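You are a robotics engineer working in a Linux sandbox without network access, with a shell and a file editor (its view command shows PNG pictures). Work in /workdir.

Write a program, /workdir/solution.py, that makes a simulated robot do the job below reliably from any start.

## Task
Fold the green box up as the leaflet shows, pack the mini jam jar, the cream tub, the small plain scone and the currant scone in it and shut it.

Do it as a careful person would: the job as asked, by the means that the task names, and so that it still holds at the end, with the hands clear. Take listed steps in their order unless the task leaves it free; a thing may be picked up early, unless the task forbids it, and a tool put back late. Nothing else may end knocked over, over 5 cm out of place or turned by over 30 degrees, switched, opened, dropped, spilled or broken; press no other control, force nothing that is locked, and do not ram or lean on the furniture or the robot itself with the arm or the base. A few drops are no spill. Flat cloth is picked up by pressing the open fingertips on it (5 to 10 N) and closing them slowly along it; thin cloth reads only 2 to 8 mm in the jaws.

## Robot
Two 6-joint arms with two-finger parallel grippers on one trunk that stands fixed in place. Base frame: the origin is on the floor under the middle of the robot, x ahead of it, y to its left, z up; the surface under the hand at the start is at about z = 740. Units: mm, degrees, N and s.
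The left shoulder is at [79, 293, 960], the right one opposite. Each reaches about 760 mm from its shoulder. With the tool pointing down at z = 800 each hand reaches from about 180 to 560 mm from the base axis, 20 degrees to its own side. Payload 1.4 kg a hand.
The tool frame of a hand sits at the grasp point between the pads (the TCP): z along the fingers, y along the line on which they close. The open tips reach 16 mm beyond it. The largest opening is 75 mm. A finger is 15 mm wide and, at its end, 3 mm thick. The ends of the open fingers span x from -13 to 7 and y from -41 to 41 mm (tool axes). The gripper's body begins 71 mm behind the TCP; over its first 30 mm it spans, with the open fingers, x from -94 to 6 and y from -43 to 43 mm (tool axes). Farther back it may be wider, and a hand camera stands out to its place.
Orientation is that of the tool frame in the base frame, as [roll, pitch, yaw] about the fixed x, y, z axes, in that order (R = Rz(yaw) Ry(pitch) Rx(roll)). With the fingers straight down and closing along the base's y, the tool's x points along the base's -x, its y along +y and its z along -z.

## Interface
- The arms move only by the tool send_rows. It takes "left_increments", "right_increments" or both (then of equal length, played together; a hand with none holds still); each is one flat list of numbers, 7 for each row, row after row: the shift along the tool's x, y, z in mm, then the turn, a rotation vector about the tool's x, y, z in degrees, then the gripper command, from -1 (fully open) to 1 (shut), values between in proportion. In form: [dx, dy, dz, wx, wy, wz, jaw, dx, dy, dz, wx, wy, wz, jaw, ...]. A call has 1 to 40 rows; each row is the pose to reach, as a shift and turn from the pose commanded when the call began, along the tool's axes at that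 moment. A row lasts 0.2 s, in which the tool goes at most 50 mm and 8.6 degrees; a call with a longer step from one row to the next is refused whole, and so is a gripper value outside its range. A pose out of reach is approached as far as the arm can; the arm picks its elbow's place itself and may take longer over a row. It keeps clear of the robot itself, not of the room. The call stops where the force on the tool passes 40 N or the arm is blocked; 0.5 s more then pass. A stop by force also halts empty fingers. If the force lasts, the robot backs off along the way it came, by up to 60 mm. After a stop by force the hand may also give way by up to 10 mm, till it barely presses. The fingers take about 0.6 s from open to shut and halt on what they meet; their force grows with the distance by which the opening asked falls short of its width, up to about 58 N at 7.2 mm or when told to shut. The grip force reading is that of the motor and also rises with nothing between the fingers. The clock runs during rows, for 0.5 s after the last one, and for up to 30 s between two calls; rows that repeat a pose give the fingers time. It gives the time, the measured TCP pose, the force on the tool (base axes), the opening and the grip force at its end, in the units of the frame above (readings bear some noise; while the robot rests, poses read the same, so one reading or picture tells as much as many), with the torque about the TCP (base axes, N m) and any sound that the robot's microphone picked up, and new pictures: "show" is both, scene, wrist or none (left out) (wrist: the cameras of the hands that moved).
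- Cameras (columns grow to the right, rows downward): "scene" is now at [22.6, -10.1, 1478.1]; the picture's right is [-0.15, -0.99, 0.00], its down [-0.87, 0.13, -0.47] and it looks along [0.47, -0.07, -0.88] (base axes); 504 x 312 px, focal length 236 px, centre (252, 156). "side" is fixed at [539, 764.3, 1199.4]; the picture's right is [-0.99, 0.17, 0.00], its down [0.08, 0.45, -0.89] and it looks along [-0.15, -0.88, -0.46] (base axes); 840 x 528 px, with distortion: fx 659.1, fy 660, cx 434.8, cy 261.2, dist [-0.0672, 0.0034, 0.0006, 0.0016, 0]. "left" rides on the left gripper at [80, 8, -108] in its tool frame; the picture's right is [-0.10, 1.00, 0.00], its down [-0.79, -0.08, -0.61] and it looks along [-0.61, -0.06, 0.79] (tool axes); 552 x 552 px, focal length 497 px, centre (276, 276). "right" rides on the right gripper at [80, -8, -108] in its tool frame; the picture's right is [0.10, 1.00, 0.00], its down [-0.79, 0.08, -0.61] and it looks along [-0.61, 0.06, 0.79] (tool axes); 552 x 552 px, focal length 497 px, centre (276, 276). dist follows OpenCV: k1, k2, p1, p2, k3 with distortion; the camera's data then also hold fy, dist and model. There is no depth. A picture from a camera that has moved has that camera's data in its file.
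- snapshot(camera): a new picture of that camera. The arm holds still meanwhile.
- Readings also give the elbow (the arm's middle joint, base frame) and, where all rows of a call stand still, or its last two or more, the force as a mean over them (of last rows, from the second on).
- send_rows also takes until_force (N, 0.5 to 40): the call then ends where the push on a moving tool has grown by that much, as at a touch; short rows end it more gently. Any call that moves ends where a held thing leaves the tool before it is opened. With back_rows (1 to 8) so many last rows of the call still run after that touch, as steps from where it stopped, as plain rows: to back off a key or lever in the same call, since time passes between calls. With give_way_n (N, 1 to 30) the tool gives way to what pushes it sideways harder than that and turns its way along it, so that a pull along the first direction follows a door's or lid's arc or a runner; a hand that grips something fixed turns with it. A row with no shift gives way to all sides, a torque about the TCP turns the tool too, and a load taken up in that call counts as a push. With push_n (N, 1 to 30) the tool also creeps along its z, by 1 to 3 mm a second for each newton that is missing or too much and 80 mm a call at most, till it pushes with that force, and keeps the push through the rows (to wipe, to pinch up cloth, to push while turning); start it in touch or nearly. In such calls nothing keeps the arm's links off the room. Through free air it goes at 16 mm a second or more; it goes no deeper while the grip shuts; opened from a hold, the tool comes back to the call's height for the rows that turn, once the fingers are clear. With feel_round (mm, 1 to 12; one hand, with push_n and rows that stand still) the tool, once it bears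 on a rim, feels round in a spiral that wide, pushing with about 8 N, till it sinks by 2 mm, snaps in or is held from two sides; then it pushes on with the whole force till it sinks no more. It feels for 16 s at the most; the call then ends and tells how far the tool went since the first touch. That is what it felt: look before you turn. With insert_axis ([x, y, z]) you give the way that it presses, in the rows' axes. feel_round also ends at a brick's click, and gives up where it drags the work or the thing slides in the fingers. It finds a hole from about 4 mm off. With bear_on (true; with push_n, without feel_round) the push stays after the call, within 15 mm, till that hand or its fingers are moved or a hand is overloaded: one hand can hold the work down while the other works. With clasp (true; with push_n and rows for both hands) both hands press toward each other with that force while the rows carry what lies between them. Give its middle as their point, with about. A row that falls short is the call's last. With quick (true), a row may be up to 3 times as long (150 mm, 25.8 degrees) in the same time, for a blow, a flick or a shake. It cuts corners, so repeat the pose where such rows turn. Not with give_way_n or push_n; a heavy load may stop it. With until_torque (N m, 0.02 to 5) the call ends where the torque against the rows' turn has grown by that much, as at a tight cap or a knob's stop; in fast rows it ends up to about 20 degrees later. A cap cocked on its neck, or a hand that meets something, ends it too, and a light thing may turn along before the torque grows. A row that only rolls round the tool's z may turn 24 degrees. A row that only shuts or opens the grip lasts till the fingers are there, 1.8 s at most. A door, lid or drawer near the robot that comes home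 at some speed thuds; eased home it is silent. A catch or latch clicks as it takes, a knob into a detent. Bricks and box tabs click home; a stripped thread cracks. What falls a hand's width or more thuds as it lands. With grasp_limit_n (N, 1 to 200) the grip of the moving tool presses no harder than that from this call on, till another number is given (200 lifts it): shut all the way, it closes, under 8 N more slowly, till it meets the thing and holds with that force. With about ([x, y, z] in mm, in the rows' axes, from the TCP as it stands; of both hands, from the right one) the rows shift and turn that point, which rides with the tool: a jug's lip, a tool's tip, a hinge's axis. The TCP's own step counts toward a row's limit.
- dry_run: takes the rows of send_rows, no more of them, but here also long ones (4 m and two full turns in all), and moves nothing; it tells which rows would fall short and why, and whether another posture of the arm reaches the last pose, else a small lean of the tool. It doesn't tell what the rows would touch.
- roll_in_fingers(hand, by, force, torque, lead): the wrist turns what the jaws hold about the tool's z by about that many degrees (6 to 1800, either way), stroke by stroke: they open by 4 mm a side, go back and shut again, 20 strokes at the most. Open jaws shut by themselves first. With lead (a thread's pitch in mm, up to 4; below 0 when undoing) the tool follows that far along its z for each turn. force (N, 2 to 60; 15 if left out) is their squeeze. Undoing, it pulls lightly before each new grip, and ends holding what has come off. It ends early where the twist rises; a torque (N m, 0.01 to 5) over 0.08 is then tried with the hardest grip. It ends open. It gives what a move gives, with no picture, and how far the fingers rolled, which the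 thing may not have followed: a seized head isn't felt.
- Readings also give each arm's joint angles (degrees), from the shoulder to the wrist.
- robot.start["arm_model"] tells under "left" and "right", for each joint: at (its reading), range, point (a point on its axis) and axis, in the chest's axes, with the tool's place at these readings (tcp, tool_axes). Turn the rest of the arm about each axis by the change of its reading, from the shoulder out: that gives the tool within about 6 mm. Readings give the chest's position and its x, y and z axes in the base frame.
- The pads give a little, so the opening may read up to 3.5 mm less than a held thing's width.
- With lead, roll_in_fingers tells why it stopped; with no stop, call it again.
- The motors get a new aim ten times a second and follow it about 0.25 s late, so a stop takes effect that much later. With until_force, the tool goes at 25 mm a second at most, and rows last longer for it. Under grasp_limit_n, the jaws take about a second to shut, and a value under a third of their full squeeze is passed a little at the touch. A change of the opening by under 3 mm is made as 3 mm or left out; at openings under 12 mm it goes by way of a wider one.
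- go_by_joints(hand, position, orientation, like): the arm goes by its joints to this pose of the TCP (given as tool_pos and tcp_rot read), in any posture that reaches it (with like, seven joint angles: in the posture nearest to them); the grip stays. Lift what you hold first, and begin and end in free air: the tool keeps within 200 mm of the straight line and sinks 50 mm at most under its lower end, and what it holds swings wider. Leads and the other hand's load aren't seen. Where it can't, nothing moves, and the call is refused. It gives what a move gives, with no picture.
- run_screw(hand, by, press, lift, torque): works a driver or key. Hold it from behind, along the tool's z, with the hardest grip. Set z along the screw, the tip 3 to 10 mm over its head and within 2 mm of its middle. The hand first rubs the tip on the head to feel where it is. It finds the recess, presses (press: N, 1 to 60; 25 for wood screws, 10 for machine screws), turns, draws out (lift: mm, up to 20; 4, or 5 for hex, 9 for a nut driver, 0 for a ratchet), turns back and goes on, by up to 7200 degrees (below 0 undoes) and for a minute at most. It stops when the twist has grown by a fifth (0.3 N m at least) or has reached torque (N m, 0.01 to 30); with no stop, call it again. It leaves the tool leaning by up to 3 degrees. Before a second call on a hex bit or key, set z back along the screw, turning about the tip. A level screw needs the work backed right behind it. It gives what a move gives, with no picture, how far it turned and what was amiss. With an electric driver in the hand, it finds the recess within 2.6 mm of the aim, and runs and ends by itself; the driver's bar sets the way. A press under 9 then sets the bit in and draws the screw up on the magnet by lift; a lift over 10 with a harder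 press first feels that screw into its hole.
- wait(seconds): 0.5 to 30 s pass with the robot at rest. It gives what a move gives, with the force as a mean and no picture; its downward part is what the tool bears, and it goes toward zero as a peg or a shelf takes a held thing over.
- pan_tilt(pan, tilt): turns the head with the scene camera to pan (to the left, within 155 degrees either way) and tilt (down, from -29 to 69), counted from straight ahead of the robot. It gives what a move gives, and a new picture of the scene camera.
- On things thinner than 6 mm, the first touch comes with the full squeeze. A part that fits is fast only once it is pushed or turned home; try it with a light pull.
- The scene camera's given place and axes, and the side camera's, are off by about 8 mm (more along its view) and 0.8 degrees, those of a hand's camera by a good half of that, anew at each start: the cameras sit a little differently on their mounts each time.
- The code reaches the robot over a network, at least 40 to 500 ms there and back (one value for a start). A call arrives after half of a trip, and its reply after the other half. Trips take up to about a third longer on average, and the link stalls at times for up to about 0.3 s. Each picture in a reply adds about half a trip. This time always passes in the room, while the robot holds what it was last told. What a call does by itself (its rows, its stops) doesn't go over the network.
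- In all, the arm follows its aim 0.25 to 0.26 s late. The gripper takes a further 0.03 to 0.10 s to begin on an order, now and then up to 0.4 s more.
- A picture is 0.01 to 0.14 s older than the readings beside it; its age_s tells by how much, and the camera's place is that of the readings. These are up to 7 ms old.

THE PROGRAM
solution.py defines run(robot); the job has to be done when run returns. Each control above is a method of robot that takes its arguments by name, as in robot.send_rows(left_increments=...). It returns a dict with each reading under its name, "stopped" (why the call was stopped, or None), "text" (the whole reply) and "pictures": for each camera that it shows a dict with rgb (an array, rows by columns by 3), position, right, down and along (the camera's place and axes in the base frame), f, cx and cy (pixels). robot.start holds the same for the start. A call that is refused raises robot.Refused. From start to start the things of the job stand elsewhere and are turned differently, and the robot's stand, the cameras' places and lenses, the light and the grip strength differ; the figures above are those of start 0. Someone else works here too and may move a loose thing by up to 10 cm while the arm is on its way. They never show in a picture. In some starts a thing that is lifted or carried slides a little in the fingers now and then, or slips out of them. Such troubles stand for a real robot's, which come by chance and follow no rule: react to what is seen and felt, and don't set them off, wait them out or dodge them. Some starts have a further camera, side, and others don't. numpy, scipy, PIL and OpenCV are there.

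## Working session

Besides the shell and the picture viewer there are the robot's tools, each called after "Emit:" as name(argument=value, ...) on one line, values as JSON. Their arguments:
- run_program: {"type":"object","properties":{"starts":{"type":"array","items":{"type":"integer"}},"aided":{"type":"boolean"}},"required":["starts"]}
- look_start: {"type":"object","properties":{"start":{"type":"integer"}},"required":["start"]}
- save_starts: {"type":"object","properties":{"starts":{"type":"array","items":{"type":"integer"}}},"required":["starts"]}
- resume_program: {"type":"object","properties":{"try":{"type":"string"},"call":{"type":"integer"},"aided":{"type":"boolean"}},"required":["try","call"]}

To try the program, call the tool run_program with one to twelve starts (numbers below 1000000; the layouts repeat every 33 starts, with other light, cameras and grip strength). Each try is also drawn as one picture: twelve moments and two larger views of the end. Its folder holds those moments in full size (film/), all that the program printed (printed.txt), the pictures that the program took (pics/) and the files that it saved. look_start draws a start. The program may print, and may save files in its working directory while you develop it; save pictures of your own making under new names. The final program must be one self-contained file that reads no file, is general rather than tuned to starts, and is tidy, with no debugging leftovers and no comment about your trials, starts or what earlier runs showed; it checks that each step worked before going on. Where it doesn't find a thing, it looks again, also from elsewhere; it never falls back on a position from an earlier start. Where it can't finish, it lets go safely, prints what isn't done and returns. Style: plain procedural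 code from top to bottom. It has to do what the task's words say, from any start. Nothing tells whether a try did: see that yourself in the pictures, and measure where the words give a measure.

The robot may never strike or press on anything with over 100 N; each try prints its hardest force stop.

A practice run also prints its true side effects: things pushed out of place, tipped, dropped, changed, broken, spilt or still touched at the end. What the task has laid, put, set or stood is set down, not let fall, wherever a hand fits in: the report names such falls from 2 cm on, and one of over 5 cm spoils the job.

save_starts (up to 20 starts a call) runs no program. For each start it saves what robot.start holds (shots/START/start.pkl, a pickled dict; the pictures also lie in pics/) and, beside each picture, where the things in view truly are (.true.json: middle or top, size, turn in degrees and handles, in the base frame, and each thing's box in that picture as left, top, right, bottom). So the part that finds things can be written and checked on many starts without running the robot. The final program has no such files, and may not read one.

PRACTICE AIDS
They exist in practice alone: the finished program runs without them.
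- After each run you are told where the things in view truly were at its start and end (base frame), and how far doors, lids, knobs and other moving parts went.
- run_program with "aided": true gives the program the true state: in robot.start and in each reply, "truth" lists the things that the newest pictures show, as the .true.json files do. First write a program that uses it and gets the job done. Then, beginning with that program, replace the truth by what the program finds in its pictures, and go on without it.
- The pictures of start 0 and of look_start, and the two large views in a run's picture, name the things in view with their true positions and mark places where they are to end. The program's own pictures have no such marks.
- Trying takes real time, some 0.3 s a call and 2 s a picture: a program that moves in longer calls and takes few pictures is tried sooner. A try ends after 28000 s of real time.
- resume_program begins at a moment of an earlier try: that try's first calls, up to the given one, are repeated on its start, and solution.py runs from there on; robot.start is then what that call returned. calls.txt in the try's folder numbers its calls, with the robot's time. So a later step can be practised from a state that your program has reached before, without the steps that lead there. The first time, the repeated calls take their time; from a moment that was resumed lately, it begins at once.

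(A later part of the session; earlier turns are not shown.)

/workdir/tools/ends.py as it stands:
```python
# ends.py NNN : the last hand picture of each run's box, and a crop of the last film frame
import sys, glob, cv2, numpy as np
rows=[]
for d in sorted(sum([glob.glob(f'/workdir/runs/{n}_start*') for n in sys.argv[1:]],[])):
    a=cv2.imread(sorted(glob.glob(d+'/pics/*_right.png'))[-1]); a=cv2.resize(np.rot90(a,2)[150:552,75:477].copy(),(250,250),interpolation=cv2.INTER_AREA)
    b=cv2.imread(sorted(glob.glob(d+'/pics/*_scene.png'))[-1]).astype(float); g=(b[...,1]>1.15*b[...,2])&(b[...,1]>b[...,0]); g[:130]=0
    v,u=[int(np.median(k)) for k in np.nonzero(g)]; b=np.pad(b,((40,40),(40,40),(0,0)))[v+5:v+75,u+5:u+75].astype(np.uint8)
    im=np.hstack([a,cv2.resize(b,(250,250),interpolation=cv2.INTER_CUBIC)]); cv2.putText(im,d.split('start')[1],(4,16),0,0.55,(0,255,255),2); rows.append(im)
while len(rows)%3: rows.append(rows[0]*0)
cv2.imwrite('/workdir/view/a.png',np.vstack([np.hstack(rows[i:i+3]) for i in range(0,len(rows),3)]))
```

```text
truly, at the start (base frame, mm): green box middle [392.0, 68.0, 741.0], turned -65.0 degrees; mini jam jar middle [389.0, -235.0, 761.0], turned -72.0 degrees; green box inside top [396.0, 70.0, 743.0], turned -65.0 degrees; cream tub middle [402.0, -354.0, 757.0], turned 17.0 degrees; small plain scone middle [439.0, 351.0, 758.0], turned -115.0 degrees; currant scone middle [547.0, 378.0, 758.0], turned 37.0 degrees; green box left outer wall middle [335.0, 192.0, 741.0], turned to 0.0 degrees (shut 90.0, open 0.0); green box right front ear middle [361.0, -87.0, 741.0], turned to -0.0 degrees (shut 90.0, open 0.0); green box left wall top middle [320.0, 225.0, 741.0], turned to 0.0 degrees (shut 90.0, open 0.0); green box left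 back ear middle [424.0, 223.0, 741.0], turned to 0.0 degrees (shut 90.0, open 0.0); green box left inner wall middle [305.0, 258.0, 741.0], turned to 0.0 degrees (shut 90.0, open 0.0); green box left front ear middle [254.0, 145.0, 741.0], turned to -0.0 degrees (shut 90.0, open 0.0); green box front wall middle [307.0, 29.0, 741.0], turned to 0.0 degrees (shut 90.0, open 0.0); green box right outer wall middle [449.0, -56.0, 741.0], turned to 0.0 degrees (shut 90.0, open 0.0); green box back wall middle [478.0, 108.0, 741.0], turned to -0.0 degrees (shut 90.0, open 0.0); green box right wall top middle [464.0, -89.0, 741.0], turned to 0.0 degrees (shut 90.0, open 0.0)
truly, at the end (base frame, mm): green box middle [386.0, -1.0, 741.0], turned -91.0 degrees; mini jam jar middle [410.0, 38.0, 764.0], turned -81.0 degrees; green box inside top [390.0, -1.0, 743.0], turned -91.0 degrees; cream tub middle [411.0, -23.0, 760.0], turned 24.0 degrees; small plain scone middle [361.0, 18.0, 761.0], turned -125.0 degrees; currant scone middle [360.0, -42.0, 761.0], turned 27.0 degrees; striped candy cane middle [299.0, 484.0, 786.0], turned -90.0 degrees; gingerbread chimney middle [399.0, 487.0, 784.0], turned -90.0 degrees; pointed fir biscuit middle [349.0, 522.0, 791.0], turned -90.0 degrees; gingerbread fence middle [299.0, 568.0, 770.0], turned -90.0 degrees; gingerbread roof panel middle [449.0, 570.0, 798.0], turned -90.0 degrees; flat-topped fir biscuit middle [349.0, 618.0, 785.0], turned -90.0 degrees; gingerbread side wall middle [399.0, 601.0, 784.0], turned -90.0 degrees; slotted biscuit stand middle [399.0, 570.0, 751.0], turned -90.0 degrees; red door biscuit middle [299.0, 651.0, 777.0], turned -90.0 degrees; doorway gable middle [499.0, 570.0, 815.0], turned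 -90.0 degrees
truly, parts that move: green box left outer wall turns from 90 (shut) to 0 (open) degrees: 0 at the start, 0 to 90.4 on the way, 89.6 at the end; green box right front ear turns from 90 (shut) to 0 (open) degrees: -0 at the start, -69 to 172 on the way, 89.5 at the end; green box left wall top turns from 90 (shut) to 0 (open) degrees: 0 at the start, -0.2 to 98.4 on the way, 82 at the end; green box left back ear turns from 90 (shut) to 0 (open) degrees: 0 at the start, -0.1 to 170.1 on the way, 89.6 at the end; green box left inner wall turns from 90 (shut) to 0 (open) degrees: 0 at the start, -0.1 to 109.9 on the way, 97.3 at the end; green box left front ear turns from 90 (shut) to 0 (open) degrees: -0 at the start, -69 to 172 on the way, 89.5 at the end; green box front wall turns from 90 (shut) to 0 (open) degrees: 0 at the start, 0 to 158.8 on the way, 89.2 at the end; green box right outer wall turns from 90 (shut) to 0 (open) degrees: 0 at the start, -0.1 to 90.4 on the way, 89.6 at the end

start 3010: the program ran to its end; ended at 956 s after 493 calls; force stops 1, the hardest at 40 N; side effects: none; picture: runs/135_start3010/film.png
truly, at the start (base frame, mm): green box middle [416.0, 97.0, 741.0], turned -112.0 degrees; mini jam jar middle [472.0, -298.0, 761.0], turned 115.0 degrees; green box inside top [420.0, 96.0, 743.0], turned -112.0 degrees; cream tub middle [471.0, -214.0, 757.0], turned 47.0 degrees; small plain scone middle [753.0, 254.0, 758.0], turned -155.0 degrees; currant scone middle [519.0, 331.0, 760.0], turned -151.0 degrees; green box right inner wall middle [336.0, -95.0, 741.0], turned to 0.0 degrees (shut 90.0, open 0.0); green box right wall top middle [350.0, -62.0, 741.0], turned to 0.0 degrees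 (shut 90.0, open 0.0); green box right outer wall middle [364.0, -29.0, 741.0], turned to 0.0 degrees (shut 90.0, open 0.0); green box right front ear middle [281.0, 15.0, 741.0], turned to -0.0 degrees (shut 90.0, open 0.0); green box front wall middle [329.0, 133.0, 741.0], turned to 0.0 degrees (shut 90.0, open 0.0); green box right back ear middle [453.0, -56.0, 741.0], turned to 0.0 degrees (shut 90.0, open 0.0); green box left front ear middle [378.0, 251.0, 741.0], turned to -0.0 degrees (shut 90.0, open 0.0); green box left outer wall middle [468.0, 224.0, 742.0], turned to 0.0 degrees (shut 90.0, open 0.0); green box right lid wing middle [545.0, -82.0, 741.0], turned to 0.0 degrees (shut 90.0, open 0.0); green box back wall middle [503.0, 61.0, 741.0], turned to -0.0 degrees (shut 90.0, open 0.0)
truly, at the end (base frame, mm): green box middle [388.0, 10.0, 741.0], turned -91.0 degrees; mini jam jar middle [409.0, -11.0, 764.0], turned 95.0 degrees; green box inside top [392.0, 10.0, 743.0], turned -91.0 degrees; cream tub middle [410.0, 50.0, 760.0], turned 39.0 degrees; small plain scone middle [363.0, 29.0, 761.0], turned -152.0 degrees; currant scone middle [361.0, -32.0, 761.0], turned -156.0 degrees; striped candy cane middle [399.0, 434.0, 786.0], turned -90.0 degrees; gingerbread fence middle [399.0, 518.0, 770.0], turned -90.0 degrees; pointed fir biscuit middle [449.0, 472.0, 791.0], turned -90.0 degrees; gingerbread chimney middle [499.0, 437.0, 784.0], turned -90.0 degrees; red door biscuit middle [399.0, 601.0, 777.0], turned -90.0 degrees; flat-topped fir biscuit middle [449.0, 568.0, 785.0], turned -90.0 degrees; gingerbread side wall middle [499.0, 551.0, 784.0], turned -90.0 degrees; slotted biscuit stand middle [499.0, 520.0, 751.0], turned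 -90.0 degrees; gingerbread roof panel middle [549.0, 520.0, 798.0], turned -90.0 degrees; green box left wall top middle [389.0, 111.0, 808.0], turned to 82.1 degrees (shut 90.0, open 0.0)
truly, parts that move: green box right inner wall turns from 90 (shut) to 0 (open) degrees: 0 at the start, -0.1 to 104.6 on the way, 96.4 at the end; green box right wall top turns from 90 (shut) to 0 (open) degrees: 0 at the start, 0 to 98.4 on the way, 82.9 at the end; green box right outer wall turns from 90 (shut) to 0 (open) degrees: 0 at the start, 0 to 90.4 on the way, 89.6 at the end; green box right front ear turns from 90 (shut) to 0 (open) degrees: -0 at the start, -73.3 to 172 on the way, 89.6 at the end; green box front wall turns from 90 (shut) to 0 (open) degrees: 0 at the start, 0 to 160.1 on the way, 89.2 at the end; green box right back ear turns from 90 (shut) to 0 (open) degrees: 0 at the start, 0 to 172 on the way, 89.6 at the end; green box left front ear turns from 90 (shut) to 0 (open) degrees: -0 at the start, -73.3 to 172 on the way, 89.5 at the end; green box left outer wall turns from 90 (shut) to 0 (open) degrees: 0 at the start, 0 to 90.4 on the way, 89.6 at the end

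start 3011: the program ran to its end; ended at 928 s after 477 calls; force stops 0; side effects: none; picture: runs/135_start3011/film.png
truly, at the start (base frame, mm): green box middle [389.0, 12.0, 741.0], turned -64.0 degrees; mini jam jar middle [333.0, -405.0, 761.0], turned 57.0 degrees; green box inside top [393.0, 14.0, 743.0], turned -64.0 degrees; cream tub middle [532.0, -333.0, 757.0], turned 112.0 degrees; small plain scone middle [568.0, 296.0, 758.0], turned 69.0 degrees; currant scone middle [421.0, 262.0, 758.0], turned 127.0 degrees; green box left outer wall middle [330.0, 135.0, 741.0], turned to 0.0 degrees (shut 90.0, open 0.0); green box left wall top middle [314.0, 168.0, 741.0], turned to 0.0 degrees (shut 90.0, open 0.0); green box left front ear middle [250.0, 87.0, 741.0], turned to -0.0 degrees (shut 90.0, open 0.0); green box left inner wall middle [299.0, 200.0, 741.0], turned to 0.0 degrees (shut 90.0, open 0.0); green box left back ear middle [418.0, 167.0, 741.0], turned to 0.0 degrees (shut 90.0, open 0.0); green box right front ear middle [360.0, -143.0, 741.0], turned to -0.0 degrees (shut 90.0, open 0.0); green box front wall middle [304.0, -29.0, 741.0], turned to 0.0 degrees (shut 90.0, open 0.0); green box back wall middle [474.0, 53.0, 741.0], turned to -0.0 degrees (shut 90.0, open 0.0); green box right outer wall middle [448.0, -111.0, 741.0], turned to 0.0 degrees (shut 90.0, open 0.0); green box right wall top middle [464.0, -144.0, 741.0], turned to 0.0 degrees (shut 90.0, open 0.0)
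truly, at the end (base frame, mm): green box middle [397.0, 5.0, 741.0], turned -90.0 degrees; mini jam jar middle [374.0, -43.0, 764.0], turned 74.0 degrees; green box inside top [401.0, 5.0, 743.0], turned -90.0 degrees; cream tub middle [419.0, 52.0, 760.0], turned 117.0 degrees; small plain scone middle [376.0, 21.0, 761.0], turned 68.0 degrees; currant scone middle [417.0, -13.0, 761.0], turned 131.0 degrees; striped candy cane middle [349.0, 434.0, 786.0], turned -90.0 degrees; pointed fir biscuit middle [399.0, 472.0, 791.0], turned -90.0 degrees; gingerbread fence middle [349.0, 518.0, 770.0], turned -90.0 degrees; gingerbread chimney middle [449.0, 437.0, 784.0], turned -90.0 degrees; flat-topped fir biscuit middle [399.0, 568.0, 785.0], turned -90.0 degrees; red door biscuit middle [349.0, 601.0, 777.0], turned -90.0 degrees; gingerbread side wall middle [449.0, 551.0, 784.0], turned -90.0 degrees; gingerbread roof panel middle [499.0, 520.0, 798.0], turned -90.0 degrees; slotted biscuit stand middle [449.0, 520.0, 751.0], turned -90.0 degrees; doorway gable middle [549.0, 520.0, 815.0], turned -90.0 degrees
truly, parts that move: green box left outer wall turns from 90 (shut) to 0 (open) degrees: 0 at the start, 0 to 90.4 on the way, 89.6 at the end; green box left wall top turns from 90 (shut) to 0 (open) degrees: 0 at the start, -0.4 to 98.5 on the way, 81.6 at the end; green box left front ear turns from 90 (shut) to 0 (open) degrees: -0 at the start, -75.5 to 172 on the way, 89.5 at the end; green box left inner wall turns from 90 (shut) to 0 (open) degrees: 0 at the start, -0.4 to 107 on the way, 97.7 at the end; green box left back ear turns from 90 (shut) to 0 (open) degrees: 0 at the start, -0.1 to 167.2 on the way, 89.6 at the end; green box right front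 ear turns from 90 (shut) to 0 (open) degrees: -0 at the start, -75.5 to 172 on the way, 89.5 at the end; green box front wall turns from 90 (shut) to 0 (open) degrees: 0 at the start, 0 to 160.6 on the way, 89.2 at the end; green box back wall turns from 90 (shut) to 0 (open) degrees: -0 at the start, -0 to 91.1 on the way, 91.1 at the end
```

```bash
cd /workdir && for d in runs/135_start*; do echo "$d: $(cat $d/printed.txt | tr '\n' '|' | cut -c1-300)"; done; rm -f view/a.png; python3 tools/ends.py 135
```

```text
runs/135_start3000: 
runs/135_start3001: 
runs/135_start3002: 
runs/135_start3003: 
runs/135_start3004: 
runs/135_start3005: 
runs/135_start3006: 
runs/135_start3007: 
runs/135_start3008: 
runs/135_start3009: 
runs/135_start3010: 
runs/135_start3011: 
```

View /workdir/view/a.png

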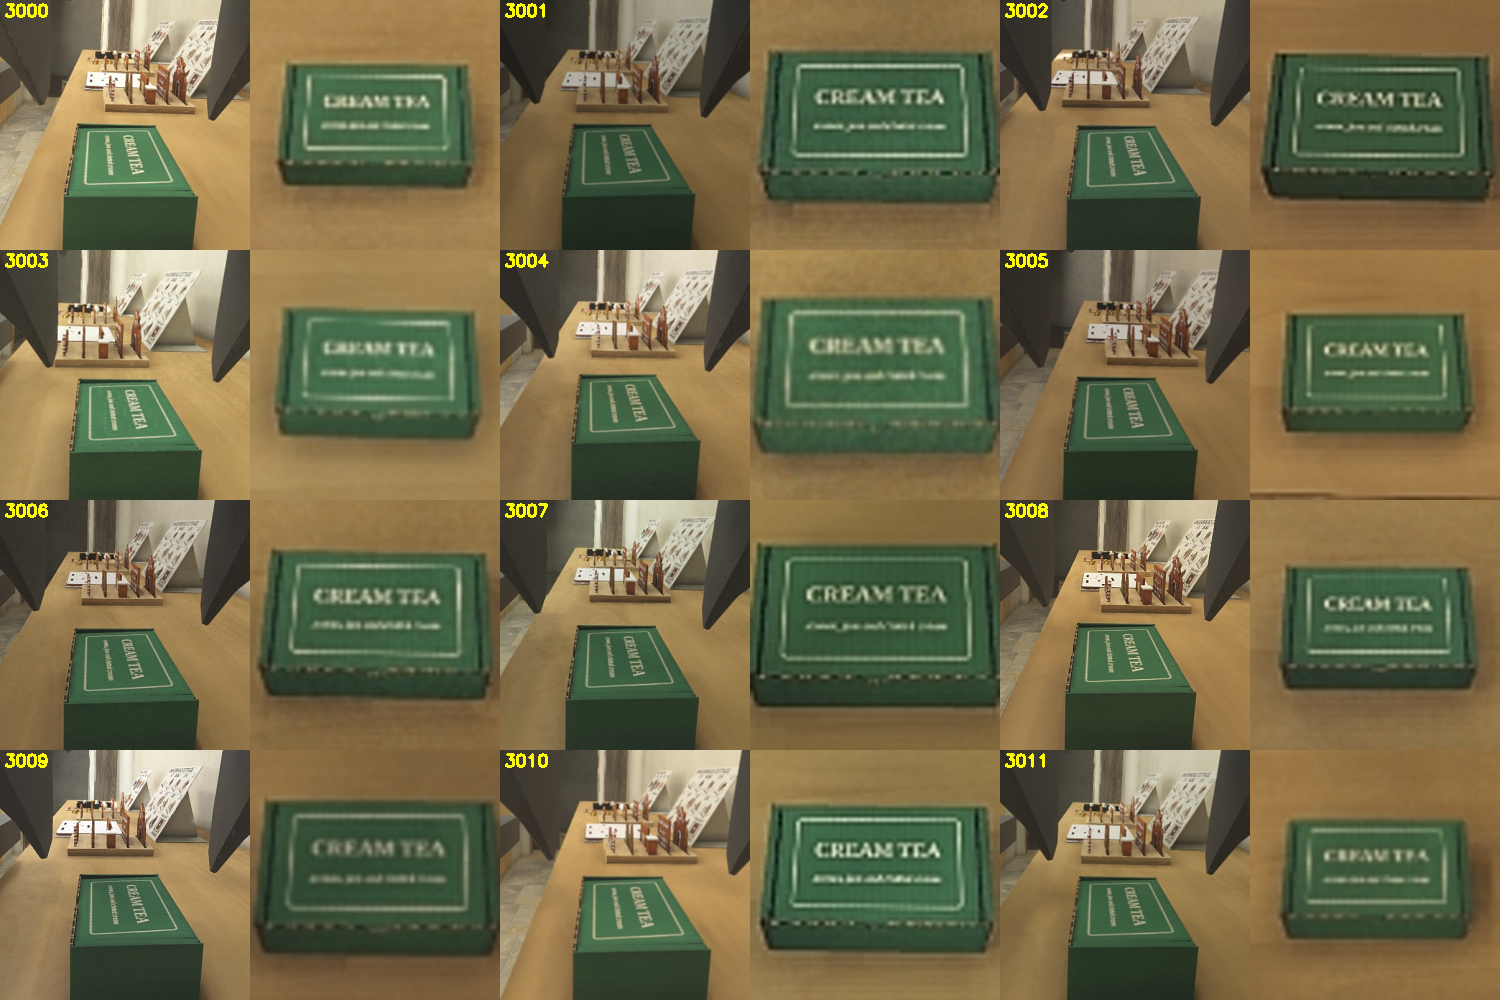

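Emit:
run_program(starts=[3012,3013,3014,3015,3016,3017,3018,3019,3020,3021,3022,3023])

```text
start 3012: the program ran to its end; ended at 915 s after 472 calls; force stops 0; side effects: none; picture: runs/136_start3012/film.png
truly, at the start (base frame, mm): green box middle [369.0, 68.0, 741.0], turned -87.0 degrees; mini jam jar middle [497.0, -440.0, 761.0], turned 75.0 degrees; green box inside top [373.0, 68.0, 743.0], turned -87.0 degrees; cream tub middle [461.0, -287.0, 757.0], turned 24.0 degrees; small plain scone middle [526.0, 155.0, 761.0], turned 69.0 degrees; currant scone middle [483.0, 289.0, 758.0], turned -28.0 degrees; striped candy cane middle [299.0, 384.0, 786.0], turned -90.0 degrees; gingerbread fence middle [299.0, 468.0, 770.0], turned -90.0 degrees; pointed fir biscuit middle [349.0, 422.0, 791.0], turned -90.0 degrees; flat-topped fir biscuit middle [349.0, 518.0, 785.0], turned -90.0 degrees; red door biscuit middle [299.0, 551.0, 777.0], turned -90.0 degrees; gingerbread side wall middle [399.0, 501.0, 784.0], turned -90.0 degrees; gingerbread chimney middle [399.0, 387.0, 784.0], turned -90.0 degrees; gingerbread roof panel middle [449.0, 470.0, 798.0], turned -90.0 degrees; slotted biscuit stand middle [399.0, 470.0, 751.0], turned -90.0 degrees; doorway gable middle [499.0, 470.0, 815.0], turned -90.0 degrees
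truly, at the end (base frame, mm): green box middle [394.0, -33.0, 741.0], turned -90.0 degrees; mini jam jar middle [370.0, -79.0, 764.0], turned 90.0 degrees; green box inside top [398.0, -33.0, 743.0], turned -90.0 degrees; cream tub middle [418.0, -54.0, 760.0], turned 55.0 degrees; small plain scone middle [415.0, 12.0, 761.0], turned 88.0 degrees; currant scone middle [369.0, -15.0, 761.0], turned -27.0 degrees; striped candy cane middle [299.0, 384.0, 786.0], turned -90.0 degrees; pointed fir biscuit middle [349.0, 422.0, 791.0], turned -90.0 degrees; gingerbread fence middle [299.0, 468.0, 770.0], turned -90.0 degrees; gingerbread chimney middle [399.0, 387.0, 784.0], turned -90.0 degrees; flat-topped fir biscuit middle [349.0, 518.0, 785.0], turned -90.0 degrees; gingerbread side wall middle [399.0, 501.0, 784.0], turned -90.0 degrees; red door biscuit middle [299.0, 551.0, 777.0], turned -90.0 degrees; gingerbread roof panel middle [449.0, 470.0, 798.0], turned -90.0 degrees; slotted biscuit stand middle [399.0, 470.0, 751.0], turned -90.0 degrees; doorway gable middle [499.0, 470.0, 815.0], turned -90.0 degrees
truly, parts that move: green box front wall turns from 90 (shut) to 0 (open) degrees: 0 at the start, 0 to 160.6 on the way, 89.3 at the end; green box back wall turns from 90 (shut) to 0 (open) degrees: -0 at the start, -0 to 91.1 on the way, 91.1 at the end; green box left outer wall turns from 90 (shut) to 0 (open) degrees: 0 at the start, 0 to 90.4 on the way, 89.7 at the end; green box left front ear turns from 90 (shut) to 0 (open) degrees: -0 at the start, -75.8 to 172 on the way, 89.6 at the end; green box right outer wall turns from 90 (shut) to 0 (open) degrees: -0 at the start, -0.1 to 90.4 on the way, 89.6 at the end; green box right front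 ear turns from 90 (shut) to 0 (open) degrees: -0 at the start, -75.8 to 172 on the way, 89.6 at the end; green box left wall top turns from 90 (shut) to 0 (open) degrees: 0 at the start, -1 to 98.4 on the way, 80.4 at the end; green box left back ear turns from 90 (shut) to 0 (open) degrees: 0 at the start, -1.2 to 172 on the way, 89.6 at the end

start 3013: the program ran to its end; ended at 1097 s after 467 calls; force stops 0; side effects: none; picture: runs/136_start3013/film.png
truly, at the start (base frame, mm): green box middle [408.0, 127.0, 741.0], turned -57.0 degrees; mini jam jar middle [449.0, -279.0, 761.0], turned -21.0 degrees; green box inside top [411.0, 129.0, 743.0], turned -57.0 degrees; cream tub middle [483.0, -362.0, 757.0], turned -26.0 degrees; small plain scone middle [550.0, 396.0, 758.0], turned -25.0 degrees; currant scone middle [409.0, 374.0, 758.0], turned 73.0 degrees; green box left outer wall middle [334.0, 242.0, 741.0], turned to 0.0 degrees (shut 90.0, open 0.0); green box left front ear middle [260.0, 184.0, 741.0], turned to -0.0 degrees (shut 90.0, open 0.0); green box left wall top middle [314.0, 273.0, 741.0], turned to 0.0 degrees (shut 90.0, open 0.0); green box right front ear middle [399.0, -30.0, 741.0], turned to -0.0 degrees (shut 90.0, open 0.0); green box front wall middle [329.0, 76.0, 741.0], turned to 0.0 degrees (shut 90.0, open 0.0); green box left back ear middle [417.0, 285.0, 741.0], turned to 0.0 degrees (shut 90.0, open 0.0); green box left inner wall middle [295.0, 303.0, 741.0], turned to 0.0 degrees (shut 90.0, open 0.0); green box back wall middle [487.0, 179.0, 741.0], turned to -0.0 degrees (shut 90.0, open 0.0); green box right outer wall middle [482.0, 13.0, 741.0], turned to 0.0 degrees (shut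 90.0, open 0.0); green box right wall top middle [502.0, -18.0, 741.0], turned to 0.0 degrees (shut 90.0, open 0.0)
truly, at the end (base frame, mm): green box middle [391.0, 6.0, 741.0], turned -88.0 degrees; mini jam jar middle [415.0, -12.0, 764.0], turned -24.0 degrees; green box inside top [395.0, 6.0, 743.0], turned -88.0 degrees; cream tub middle [369.0, -41.0, 760.0], turned -19.0 degrees; small plain scone middle [366.0, 21.0, 761.0], turned -35.0 degrees; currant scone middle [413.0, 51.0, 761.0], turned 63.0 degrees; striped candy cane middle [399.0, 484.0, 786.0], turned -90.0 degrees; pointed fir biscuit middle [449.0, 522.0, 791.0], turned -90.0 degrees; gingerbread fence middle [399.0, 568.0, 770.0], turned -90.0 degrees; gingerbread chimney middle [499.0, 487.0, 784.0], turned -90.0 degrees; flat-topped fir biscuit middle [449.0, 618.0, 785.0], turned -90.0 degrees; red door biscuit middle [399.0, 651.0, 777.0], turned -90.0 degrees; gingerbread side wall middle [499.0, 601.0, 784.0], turned -90.0 degrees; slotted biscuit stand middle [499.0, 570.0, 751.0], turned -90.0 degrees; gingerbread roof panel middle [549.0, 570.0, 798.0], turned -90.0 degrees; green box left wall top middle [388.0, 106.0, 808.0], turned to 82.8 degrees (shut 90.0, open 0.0)
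truly, parts that move: green box left outer wall turns from 90 (shut) to 0 (open) degrees: 0 at the start, 0 to 90.4 on the way, 89.6 at the end; green box left front ear turns from 90 (shut) to 0 (open) degrees: -0 at the start, -73.5 to 172 on the way, 89.7 at the end; green box left wall top turns from 90 (shut) to 0 (open) degrees: 0 at the start, -0.7 to 98.3 on the way, 82.8 at the end; green box right front ear turns from 90 (shut) to 0 (open) degrees: -0 at the start, -73.5 to 172 on the way, 89.5 at the end; green box front wall turns from 90 (shut) to 0 (open) degrees: 0 at the start, 0 to 160 on the way, 89.2 at the end; green box left back ear turns from 90 (shut) to 0 (open) degrees: 0 at the start, -1.2 to 170.8 on the way, 89.6 at the end; green box left inner wall turns from 90 (shut) to 0 (open) degrees: 0 at the start, -0.5 to 104.4 on the way, 96.5 at the end; green box back wall turns from 90 (shut) to 0 (open) degrees: -0 at the start, -0 to 91.4 on the way, 91.1 at the end

start 3014: the program ran to its end; ended at 1005 s after 487 calls; force stops 0; side effects: none; picture: runs/136_start3014/film.png
truly, at the start (base frame, mm): green box middle [327.0, -141.0, 742.0], turned -129.0 degrees; mini jam jar middle [515.0, -304.0, 764.0], turned 146.0 degrees; green box inside top [330.0, -144.0, 743.0], turned -129.0 degrees; cream tub middle [368.0, -336.0, 760.0], turned 103.0 degrees; small plain scone middle [402.0, 213.0, 758.0], turned 104.0 degrees; currant scone middle [385.0, 293.0, 758.0], turned 158.0 degrees; green box right back ear middle [319.0, -299.0, 742.0], turned to 0.0 degrees (shut 90.0, open 0.0); green box back wall middle [401.0, -201.0, 741.0], turned to -0.0 degrees (shut 90.0, open 0.0); green box right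 lid wing middle [400.0, -350.0, 741.0], turned to -0.0 degrees (shut 90.0, open 0.0); green box right outer wall middle [241.0, -248.0, 742.0], turned to 0.0 degrees (shut 90.0, open 0.0); green box lid middle [473.0, -259.0, 741.0], turned to 0.0 degrees (shut 90.0, open 0.0); green box right wall top middle [218.0, -276.0, 742.0], turned to -0.0 degrees (shut 90.0, open 0.0); green box left front ear middle [335.0, 16.0, 741.0], turned to -0.0 degrees (shut 90.0, open 0.0); green box right inner wall middle [196.0, -304.0, 742.0], turned to 0.0 degrees (shut 90.0, open 0.0); green box front wall middle [254.0, -82.0, 741.0], turned to 0.0 degrees (shut 90.0, open 0.0); green box right front ear middle [174.0, -182.0, 741.0], turned to 0.0 degrees (shut 90.0, open 0.0)
truly, at the end (base frame, mm): green box middle [389.0, -48.0, 741.0], turned -92.0 degrees; mini jam jar middle [412.0, -69.0, 764.0], turned 144.0 degrees; green box inside top [393.0, -48.0, 743.0], turned -92.0 degrees; cream tub middle [415.0, -10.0, 760.0], turned 110.0 degrees; small plain scone middle [363.0, -91.0, 761.0], turned 135.0 degrees; currant scone middle [369.0, -31.0, 761.0], turned 140.0 degrees; striped candy cane middle [299.0, 384.0, 786.0], turned -90.0 degrees; pointed fir biscuit middle [349.0, 422.0, 791.0], turned -90.0 degrees; gingerbread fence middle [299.0, 468.0, 770.0], turned -90.0 degrees; gingerbread chimney middle [399.0, 387.0, 784.0], turned -90.0 degrees; flat-topped fir biscuit middle [349.0, 518.0, 785.0], turned -90.0 degrees; red door biscuit middle [299.0, 551.0, 777.0], turned -90.0 degrees; gingerbread side wall middle [399.0, 501.0, 784.0], turned -90.0 degrees; gingerbread roof panel middle [449.0, 470.0, 798.0], turned -90.0 degrees; slotted biscuit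 stand middle [399.0, 470.0, 751.0], turned -90.0 degrees; doorway gable middle [499.0, 470.0, 815.0], turned -90.0 degrees
truly, parts that move: green box right back ear turns from 90 (shut) to 0 (open) degrees: 0 at the start, 0 to 172 on the way, 89.6 at the end; green box back wall turns from 90 (shut) to 0 (open) degrees: -0 at the start, -0 to 91.1 on the way, 91.1 at the end; green box right lid wing turns from 90 (shut) to 0 (open) degrees: -0 at the start, -0 to 172 on the way, 90.7 at the end; green box right outer wall turns from 90 (shut) to 0 (open) degrees: 0 at the start, 0 to 90.4 on the way, 89.6 at the end; green box lid turns from 90 (shut) to 0 (open) degrees: 0 at the start, -8.3 to 91.1 on the way, 91.1 at the end; green box right wall top turns from 90 (shut) to 0 (open) degrees: -0 at the start, -0.1 to 98.9 on the way, 81.6 at the end; green box left front ear turns from 90 (shut) to 0 (open) degrees: -0 at the start, -76.1 to 172 on the way, 89.6 at the end; green box right inner wall turns from 90 (shut) to 0 (open) degrees: 0 at the start, 0 to 109.1 on the way, 97.7 at the end

start 3015: the program ran to its end; ended at 973 s after 508 calls; force stops 0; side effects: none; picture: runs/136_start3015/film.png
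truly, at the start (base frame, mm): green box middle [367.0, -13.0, 741.0], turned -82.0 degrees; mini jam jar middle [324.0, -343.0, 761.0], turned 73.0 degrees; green box inside top [371.0, -12.0, 743.0], turned -82.0 degrees; cream tub middle [479.0, -371.0, 757.0], turned -134.0 degrees; small plain scone middle [545.0, 155.0, 761.0], turned 162.0 degrees; currant scone middle [440.0, 213.0, 758.0], turned 109.0 degrees; striped candy cane middle [299.0, 384.0, 786.0], turned -90.0 degrees; pointed fir biscuit middle [349.0, 422.0, 791.0], turned -90.0 degrees; gingerbread fence middle [299.0, 468.0, 770.0], turned -90.0 degrees; green box right inner wall middle [396.0, -219.0, 741.0], turned to 0.0 degrees (shut 90.0, open 0.0); green box right wall top middle [391.0, -184.0, 741.0], turned to 0.0 degrees (shut 90.0, open 0.0); green box right front ear middle [292.0, -152.0, 741.0], turned to -0.0 degrees (shut 90.0, open 0.0); gingerbread chimney middle [399.0, 387.0, 784.0], turned -90.0 degrees; flat-topped fir biscuit middle [349.0, 518.0, 785.0], turned -90.0 degrees; green box right outer wall middle [386.0, -148.0, 741.0], turned to 0.0 degrees (shut 90.0, open 0.0); gingerbread side wall middle [399.0, 501.0, 784.0], turned -90.0 degrees
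truly, at the end (base frame, mm): green box middle [389.0, -38.0, 741.0], turned -90.0 degrees; mini jam jar middle [413.0, 2.0, 764.0], turned 103.0 degrees; green box inside top [393.0, -38.0, 743.0], turned -90.0 degrees; cream tub middle [411.0, -58.0, 760.0], turned -124.0 degrees; small plain scone middle [362.0, -79.0, 761.0], turned -163.0 degrees; currant scone middle [364.0, -20.0, 761.0], turned 124.0 degrees; striped candy cane middle [299.0, 384.0, 786.0], turned -90.0 degrees; pointed fir biscuit middle [349.0, 422.0, 791.0], turned -90.0 degrees; gingerbread fence middle [299.0, 468.0, 770.0], turned -90.0 degrees; gingerbread chimney middle [399.0, 387.0, 784.0], turned -90.0 degrees; flat-topped fir biscuit middle [349.0, 518.0, 785.0], turned -90.0 degrees; gingerbread side wall middle [399.0, 501.0, 784.0], turned -90.0 degrees; red door biscuit middle [299.0, 551.0, 777.0], turned -90.0 degrees; gingerbread roof panel middle [449.0, 470.0, 798.0], turned -90.0 degrees; slotted biscuit stand middle [399.0, 470.0, 751.0], turned -90.0 degrees; doorway gable middle [499.0, 470.0, 815.0], turned -90.0 degrees
truly, parts that move: green box right inner wall turns from 90 (shut) to 0 (open) degrees: 0 at the start, 0 to 109.4 on the way, 98.1 at the end; green box right wall top turns from 90 (shut) to 0 (open) degrees: 0 at the start, 0 to 98.2 on the way, 81.2 at the end; green box right front ear turns from 90 (shut) to 0 (open) degrees: -0 at the start, -74.2 to 172 on the way, 89.6 at the end; green box right outer wall turns from 90 (shut) to 0 (open) degrees: 0 at the start, 0 to 90.4 on the way, 89.6 at the end; green box front wall turns from 90 (shut) to 0 (open) degrees: 0 at the start, 0 to 160.2 on the way, 89.3 at the end; green box back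 wall turns from 90 (shut) to 0 (open) degrees: -0 at the start, -0 to 91.1 on the way, 91.1 at the end; green box left outer wall turns from 90 (shut) to 0 (open) degrees: -0 at the start, -0 to 90.4 on the way, 89.7 at the end; green box left front ear turns from 90 (shut) to 0 (open) degrees: -0 at the start, -74.2 to 172 on the way, 89.6 at the end

start 3016: the program ran to its end; ended at 1073 s after 481 calls; force stops 0; side effects: none; picture: runs/136_start3016/film.png
truly, at the start (base frame, mm): green box middle [320.0, -7.0, 741.0], turned -108.0 degrees; mini jam jar middle [527.0, -205.0, 761.0], turned 76.0 degrees; green box inside top [324.0, -8.0, 743.0], turned -108.0 degrees; cream tub middle [434.0, -286.0, 757.0], turned 33.0 degrees; small plain scone middle [387.0, 321.0, 758.0], turned 10.0 degrees; currant scone middle [572.0, 281.0, 758.0], turned 140.0 degrees; green box left wall top middle [372.0, 158.0, 741.0], turned to 0.0 degrees (shut 90.0, open 0.0); green box left inner wall middle [383.0, 192.0, 741.0], turned to 0.0 degrees (shut 90.0, open 0.0); green box right outer wall middle [279.0, -137.0, 741.0], turned to 0.0 degrees (shut 90.0, open 0.0); green box left outer wall middle [361.0, 123.0, 741.0], turned to 0.0 degrees (shut 90.0, open 0.0); green box right wall top middle [268.0, -171.0, 741.0], turned to 0.0 degrees (shut 90.0, open 0.0); green box right back ear middle [371.0, -156.0, 741.0], turned to 0.0 degrees (shut 90.0, open 0.0); green box left front ear middle [270.0, 143.0, 741.0], turned to -0.0 degrees (shut 90.0, open 0.0); green box right inner wall middle [257.0, -206.0, 741.0], turned to 0.0 degrees (shut 90.0, open 0.0); green box left back ear middle [448.0, 87.0, 741.0], turned to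 0.0 degrees (shut 90.0, open 0.0); green box right front ear middle [193.0, -100.0, 741.0], turned to -0.0 degrees (shut 90.0, open 0.0)
truly, at the end (base frame, mm): green box middle [393.0, 9.0, 741.0], turned -88.0 degrees; mini jam jar middle [413.0, 53.0, 764.0], turned 68.0 degrees; green box inside top [397.0, 9.0, 743.0], turned -88.0 degrees; cream tub middle [415.0, -8.0, 760.0], turned 32.0 degrees; small plain scone middle [367.0, 26.0, 761.0], turned -12.0 degrees; currant scone middle [368.0, -35.0, 761.0], turned 141.0 degrees; striped candy cane middle [299.0, 434.0, 786.0], turned -90.0 degrees; pointed fir biscuit middle [349.0, 472.0, 791.0], turned -90.0 degrees; gingerbread chimney middle [399.0, 437.0, 784.0], turned -90.0 degrees; gingerbread fence middle [299.0, 518.0, 770.0], turned -90.0 degrees; flat-topped fir biscuit middle [349.0, 568.0, 785.0], turned -90.0 degrees; gingerbread side wall middle [399.0, 551.0, 784.0], turned -90.0 degrees; gingerbread roof panel middle [449.0, 520.0, 798.0], turned -90.0 degrees; red door biscuit middle [299.0, 601.0, 777.0], turned -90.0 degrees; slotted biscuit stand middle [399.0, 520.0, 751.0], turned -90.0 degrees; doorway gable middle [499.0, 520.0, 815.0], turned -90.0 degrees
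truly, parts that move: green box left wall top turns from 90 (shut) to 0 (open) degrees: 0 at the start, -0.5 to 98.7 on the way, 81.8 at the end; green box left inner wall turns from 90 (shut) to 0 (open) degrees: 0 at the start, -0.4 to 110.5 on the way, 97.5 at the end; green box right outer wall turns from 90 (shut) to 0 (open) degrees: 0 at the start, 0 to 90.4 on the way, 89.6 at the end; green box left outer wall turns from 90 (shut) to 0 (open) degrees: 0 at the start, -0.1 to 90.4 on the way, 89.6 at the end; green box right wall top turns from 90 (shut) to 0 (open) degrees: 0 at the start, -0.2 to 98.4 on the way, 81.9 at the end; green box right back ear turns from 90 (shut) to 0 (open) degrees: 0 at the start, 0 to 172 on the way, 89.6 at the end; green box left front ear turns from 90 (shut) to 0 (open) degrees: -0 at the start, -72.6 to 172 on the way, 89.5 at the end; green box right inner wall turns from 90 (shut) to 0 (open) degrees: 0 at the start, 0 to 109.8 on the way, 97.4 at the end

start 3017: the program ran to its end; ended at 947 s after 468 calls; force stops 0; side effects: none; picture: runs/136_start3017/film.png
truly, at the start (base frame, mm): green box middle [405.0, -33.0, 741.0], turned -87.0 degrees; mini jam jar middle [544.0, -250.0, 761.0], turned -159.0 degrees; green box inside top [409.0, -32.0, 743.0], turned -87.0 degrees; cream tub middle [544.0, -432.0, 757.0], turned -12.0 degrees; small plain scone middle [523.0, 219.0, 758.0], turned 166.0 degrees; currant scone middle [344.0, 275.0, 758.0], turned 103.0 degrees; green box left front ear middle [306.0, 90.0, 741.0], turned to -0.0 degrees (shut 90.0, open 0.0); green box left wall top middle [396.0, 140.0, 741.0], turned to 0.0 degrees (shut 90.0, open 0.0); green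 box left outer wall middle [398.0, 104.0, 741.0], turned to 0.0 degrees (shut 90.0, open 0.0); green box left inner wall middle [394.0, 176.0, 741.0], turned to 0.0 degrees (shut 90.0, open 0.0); green box front wall middle [311.0, -38.0, 741.0], turned to 0.0 degrees (shut 90.0, open 0.0); green box left back ear middle [492.0, 100.0, 741.0], turned to 0.0 degrees (shut 90.0, open 0.0); green box right front ear middle [319.0, -165.0, 741.0], turned to -0.0 degrees (shut 90.0, open 0.0); striped candy cane middle [349.0, 384.0, 786.0], turned -90.0 degrees; green box right outer wall middle [413.0, -169.0, 741.0], turned to 0.0 degrees (shut 90.0, open 0.0); green box right wall top middle [415.0, -205.0, 741.0], turned to 0.0 degrees (shut 90.0, open 0.0)
truly, at the end (base frame, mm): green box middle [399.0, -27.0, 741.0], turned -90.0 degrees; mini jam jar middle [419.0, -47.0, 764.0], turned -164.0 degrees; green box inside top [403.0, -27.0, 743.0], turned -90.0 degrees; cream tub middle [374.0, -74.0, 760.0], turned 2.0 degrees; small plain scone middle [416.0, 17.0, 761.0], turned 179.0 degrees; currant scone middle [374.0, -12.0, 761.0], turned 127.0 degrees; striped candy cane middle [349.0, 384.0, 786.0], turned -90.0 degrees; gingerbread fence middle [349.0, 468.0, 770.0], turned -90.0 degrees; pointed fir biscuit middle [399.0, 422.0, 791.0], turned -90.0 degrees; red door biscuit middle [349.0, 551.0, 777.0], turned -90.0 degrees; flat-topped fir biscuit middle [399.0, 518.0, 785.0], turned -90.0 degrees; gingerbread chimney middle [449.0, 387.0, 784.0], turned -90.0 degrees; gingerbread side wall middle [449.0, 501.0, 784.0], turned -90.0 degrees; gingerbread roof panel middle [499.0, 470.0, 798.0], turned -90.0 degrees; slotted biscuit stand middle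 [449.0, 470.0, 751.0], turned -90.0 degrees; doorway gable middle [549.0, 470.0, 815.0], turned -90.0 degrees
truly, parts that move: green box left front ear turns from 90 (shut) to 0 (open) degrees: -0 at the start, -75.2 to 172 on the way, 89.5 at the end; green box left wall top turns from 90 (shut) to 0 (open) degrees: 0 at the start, -1 to 98.5 on the way, 83.1 at the end; green box left outer wall turns from 90 (shut) to 0 (open) degrees: 0 at the start, 0 to 90.4 on the way, 89.6 at the end; green box left inner wall turns from 90 (shut) to 0 (open) degrees: 0 at the start, -0.9 to 110.6 on the way, 96.3 at the end; green box front wall turns from 90 (shut) to 0 (open) degrees: 0 at the start, 0 to 160.5 on the way, 89.2 at the end; green box left back ear turns from 90 (shut) to 0 (open) degrees: 0 at the start, -1.2 to 171.3 on the way, 89.6 at the end; green box right front ear turns from 90 (shut) to 0 (open) degrees: -0 at the start, -75.2 to 172 on the way, 89.5 at the end; green box right outer wall turns from 90 (shut) to 0 (open) degrees: 0 at the start, 0 to 90.4 on the way, 89.6 at the end

start 3018: the program ran to its end; ended at 84 s after 44 calls; force stops 0; side effects: none; picture: runs/136_start3018/film.png
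truly, at the start (base frame, mm): green box middle [419.0, -14.0, 741.0], turned -95.0 degrees; mini jam jar middle [561.0, -213.0, 761.0], turned 58.0 degrees; green box inside top [423.0, -14.0, 743.0], turned -95.0 degrees; cream tub middle [494.0, -301.0, 757.0], turned 26.0 degrees; small plain scone middle [524.0, 263.0, 758.0], turned -17.0 degrees; currant scone middle [493.0, 391.0, 758.0], turned 132.0 degrees; green box left front ear middle [337.0, 122.0, 741.0], turned to -0.0 degrees (shut 90.0, open 0.0); green box left inner wall middle [437.0, 194.0, 741.0], turned to 0.0 degrees (shut 90.0, open 0.0); green box left wall top middle [434.0, 159.0, 741.0], turned to 0.0 degrees (shut 90.0, open 0.0); green box left outer wall middle [431.0, 122.0, 741.0], turned to 0.0 degrees (shut 90.0, open 0.0); green box left back ear middle [523.0, 105.0, 741.0], turned to 0.0 degrees (shut 90.0, open 0.0); green box front wall middle [325.0, -5.0, 741.0], turned to 0.0 degrees (shut 90.0, open 0.0); green box back wall middle [513.0, -22.0, 741.0], turned to -0.0 degrees (shut 90.0, open 0.0); striped candy cane middle [399.0, 484.0, 786.0], turned -90.0 degrees; green box left lid wing middle [617.0, 86.0, 741.0], turned to 0.0 degrees (shut 90.0, open 0.0); gingerbread chimney middle [499.0, 487.0, 784.0], turned -90.0 degrees
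truly, at the end (base frame, mm): green box middle [419.0, -14.0, 741.0], turned -95.0 degrees; mini jam jar middle [561.0, -213.0, 761.0], turned 58.0 degrees; green box inside top [423.0, -14.0, 743.0], turned -95.0 degrees; cream tub middle [494.0, -301.0, 757.0], turned 26.0 degrees; small plain scone middle [524.0, 263.0, 758.0], turned -17.0 degrees; currant scone middle [493.0, 391.0, 758.0], turned 132.0 degrees; striped candy cane middle [399.0, 484.0, 786.0], turned -90.0 degrees; pointed fir biscuit middle [449.0, 522.0, 791.0], turned -90.0 degrees; gingerbread fence middle [399.0, 568.0, 770.0], turned -90.0 degrees; gingerbread chimney middle [499.0, 487.0, 784.0], turned -90.0 degrees; flat-topped fir biscuit middle [449.0, 618.0, 785.0], turned -90.0 degrees; red door biscuit middle [399.0, 651.0, 777.0], turned -90.0 degrees; green box right inner wall middle [400.0, -221.0, 741.0], turned to 0.0 degrees (shut 90.0, open 0.0); gingerbread side wall middle [499.0, 601.0, 784.0], turned -90.0 degrees; slotted biscuit stand middle [499.0, 570.0, 751.0], turned -90.0 degrees; gingerbread roof panel middle [549.0, 570.0, 798.0], turned -90.0 degrees
truly, parts that move: green box left front ear turns from 90 (shut) to 0 (open) degrees: -0 at the start, -0 to -0 on the way, -0 at the end; green box left inner wall turns from 90 (shut) to 0 (open) degrees: 0 at the start, 0 to 0 on the way, 0 at the end; green box left wall top turns from 90 (shut) to 0 (open) degrees: 0 at the start, 0 to 0 on the way, 0 at the end; green box left outer wall turns from 90 (shut) to 0 (open) degrees: 0 at the start, 0 to 0 on the way, 0 at the end; green box left back ear turns from 90 (shut) to 0 (open) degrees: 0 at the start, 0 to 0 on the way, 0 at the end; green box front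 wall turns from 90 (shut) to 0 (open) degrees: 0 at the start, 0 to 0 on the way, 0 at the end; green box back wall turns from 90 (shut) to 0 (open) degrees: -0 at the start, -0 to -0 on the way, -0 at the end; green box left lid wing turns from 90 (shut) to 0 (open) degrees: 0 at the start, 0 to 0 on the way, 0 at the end
Not done: the box is not laid out, folded, packed, shut. Reason: the first scone is not to be seen.

start 3019: the program ran to its end; ended at 870 s after 445 calls; force stops 0; side effects: none; picture: runs/136_start3019/film.png
truly, at the start (base frame, mm): green box middle [431.0, -56.0, 741.0], turned -89.0 degrees; mini jam jar middle [523.0, -423.0, 761.0], turned -116.0 degrees; green box inside top [435.0, -56.0, 743.0], turned -89.0 degrees; cream tub middle [597.0, -367.0, 757.0], turned 8.0 degrees; small plain scone middle [640.0, 125.0, 758.0], turned -145.0 degrees; currant scone middle [596.0, 238.0, 758.0], turned -25.0 degrees; striped candy cane middle [399.0, 334.0, 786.0], turned -90.0 degrees; gingerbread fence middle [399.0, 418.0, 770.0], turned -90.0 degrees; red door biscuit middle [399.0, 501.0, 777.0], turned -90.0 degrees; flat-topped fir biscuit middle [449.0, 468.0, 785.0], turned -90.0 degrees; pointed fir biscuit middle [449.0, 372.0, 791.0], turned -90.0 degrees; gingerbread side wall middle [499.0, 451.0, 784.0], turned -90.0 degrees; gingerbread chimney middle [499.0, 337.0, 784.0], turned -90.0 degrees; slotted biscuit stand middle [499.0, 420.0, 751.0], turned -90.0 degrees; gingerbread roof panel middle [549.0, 420.0, 798.0], turned -90.0 degrees; doorway gable middle [599.0, 420.0, 815.0], turned -90.0 degrees
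truly, at the end (base frame, mm): green box middle [392.0, -93.0, 741.0], turned -90.0 degrees; mini jam jar middle [414.0, -114.0, 764.0], turned -102.0 degrees; green box inside top [396.0, -93.0, 743.0], turned -90.0 degrees; cream tub middle [366.0, -79.0, 760.0], turned 15.0 degrees; small plain scone middle [412.0, -49.0, 761.0], turned -126.0 degrees; currant scone middle [369.0, -140.0, 761.0], turned -19.0 degrees; striped candy cane middle [399.0, 334.0, 786.0], turned -90.0 degrees; gingerbread fence middle [399.0, 418.0, 770.0], turned -90.0 degrees; red door biscuit middle [399.0, 501.0, 777.0], turned -90.0 degrees; pointed fir biscuit middle [449.0, 372.0, 791.0], turned -90.0 degrees; flat-topped fir biscuit middle [449.0, 468.0, 785.0], turned -90.0 degrees; gingerbread side wall middle [499.0, 451.0, 784.0], turned -90.0 degrees; gingerbread chimney middle [499.0, 337.0, 784.0], turned -90.0 degrees; green box right wall top middle [393.0, -194.0, 808.0], turned to 82.2 degrees (shut 90.0, open 0.0); slotted biscuit stand middle [499.0, 420.0, 751.0], turned -90.0 degrees; gingerbread roof panel middle [549.0, 420.0, 798.0], turned -90.0 degrees
truly, parts that move: green box right inner wall turns from 90 (shut) to 0 (open) degrees: 0 at the start, 0 to 106.9 on the way, 97.1 at the end; green box front wall turns from 90 (shut) to 0 (open) degrees: 0 at the start, 0 to 160.5 on the way, 89.2 at the end; green box left front ear turns from 90 (shut) to 0 (open) degrees: -0 at the start, -74.7 to 172 on the way, 89.5 at the end; green box left outer wall turns from 90 (shut) to 0 (open) degrees: 0 at the start, 0 to 90.4 on the way, 89.6 at the end; green box right front ear turns from 90 (shut) to 0 (open) degrees: -0 at the start, -74.7 to 172 on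 the way, 89.5 at the end; green box left wall top turns from 90 (shut) to 0 (open) degrees: 0 at the start, -1.1 to 98.3 on the way, 82.5 at the end; green box back wall turns from 90 (shut) to 0 (open) degrees: -0 at the start, -0 to 91.1 on the way, 91.1 at the end; green box right outer wall turns from 90 (shut) to 0 (open) degrees: 0 at the start, 0 to 90.4 on the way, 89.6 at the end

start 3020: the program ran to its end; ended at 995 s after 481 calls; force stops 0; side effects: none; picture: runs/136_start3020/film.png
truly, at the start (base frame, mm): green box middle [363.0, 78.0, 741.0], turned -107.0 degrees; mini jam jar middle [515.0, -260.0, 761.0], turned 152.0 degrees; green box inside top [367.0, 77.0, 743.0], turned -107.0 degrees; cream tub middle [320.0, -291.0, 757.0], turned 165.0 degrees; small plain scone middle [488.0, 379.0, 758.0], turned -37.0 degrees; currant scone middle [559.0, 293.0, 758.0], turned 16.0 degrees; green box right inner wall middle [302.0, -121.0, 741.0], turned to 0.0 degrees (shut 90.0, open 0.0); green box right wall top middle [312.0, -87.0, 741.0], turned to 0.0 degrees (shut 90.0, open 0.0); green box right outer wall middle [323.0, -52.0, 741.0], turned to 0.0 degrees (shut 90.0, open 0.0); green box front wall middle [273.0, 106.0, 741.0], turned to 0.0 degrees (shut 90.0, open 0.0); green box left front ear middle [311.0, 227.0, 741.0], turned to -0.0 degrees (shut 90.0, open 0.0); green box right back ear middle [415.0, -71.0, 741.0], turned to 0.0 degrees (shut 90.0, open 0.0); green box right front ear middle [237.0, -16.0, 741.0], turned to -0.0 degrees (shut 90.0, open 0.0); green box left outer wall middle [403.0, 209.0, 741.0], turned to 0.0 degrees (shut 90.0, open 0.0); green box left wall top middle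 [414.0, 244.0, 741.0], turned to 0.0 degrees (shut 90.0, open 0.0); green box left inner wall middle [424.0, 278.0, 741.0], turned to 0.0 degrees (shut 90.0, open 0.0)
truly, at the end (base frame, mm): green box middle [384.0, 6.0, 741.0], turned -90.0 degrees; mini jam jar middle [405.0, -14.0, 764.0], turned 148.0 degrees; green box inside top [388.0, 6.0, 743.0], turned -90.0 degrees; cream tub middle [406.0, 47.0, 760.0], turned 147.0 degrees; small plain scone middle [360.0, -37.0, 761.0], turned -47.0 degrees; currant scone middle [359.0, 23.0, 761.0], turned 17.0 degrees; striped candy cane middle [299.0, 484.0, 786.0], turned -90.0 degrees; pointed fir biscuit middle [349.0, 522.0, 791.0], turned -90.0 degrees; gingerbread chimney middle [399.0, 487.0, 784.0], turned -90.0 degrees; gingerbread fence middle [299.0, 568.0, 770.0], turned -90.0 degrees; gingerbread roof panel middle [449.0, 570.0, 798.0], turned -90.0 degrees; flat-topped fir biscuit middle [349.0, 618.0, 785.0], turned -90.0 degrees; gingerbread side wall middle [399.0, 601.0, 784.0], turned -90.0 degrees; slotted biscuit stand middle [399.0, 570.0, 751.0], turned -90.0 degrees; red door biscuit middle [299.0, 651.0, 777.0], turned -90.0 degrees; doorway gable middle [499.0, 570.0, 815.0], turned -90.0 degrees
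truly, parts that move: green box right inner wall turns from 90 (shut) to 0 (open) degrees: 0 at the start, 0 to 104.4 on the way, 96.7 at the end; green box right wall top turns from 90 (shut) to 0 (open) degrees: 0 at the start, 0 to 98.5 on the way, 82.6 at the end; green box right outer wall turns from 90 (shut) to 0 (open) degrees: 0 at the start, 0 to 90.4 on the way, 89.6 at the end; green box front wall turns from 90 (shut) to 0 (open) degrees: 0 at the start, 0 to 159.1 on the way, 89.2 at the end; green box left front ear turns from 90 (shut) to 0 (open) degrees: -0 at the start, -70.5 to 172 on the way, 89.6 at the end; green box right back ear turns from 90 (shut) to 0 (open) degrees: 0 at the start, 0 to 172 on the way, 89.6 at the end; green box right front ear turns from 90 (shut) to 0 (open) degrees: -0 at the start, -70.5 to 172 on the way, 89.5 at the end; green box left outer wall turns from 90 (shut) to 0 (open) degrees: 0 at the start, 0 to 90.4 on the way, 89.6 at the end

start 3021: the program ran to its end; ended at 987 s after 482 calls; force stops 0; side effects: none; picture: runs/136_start3021/film.png
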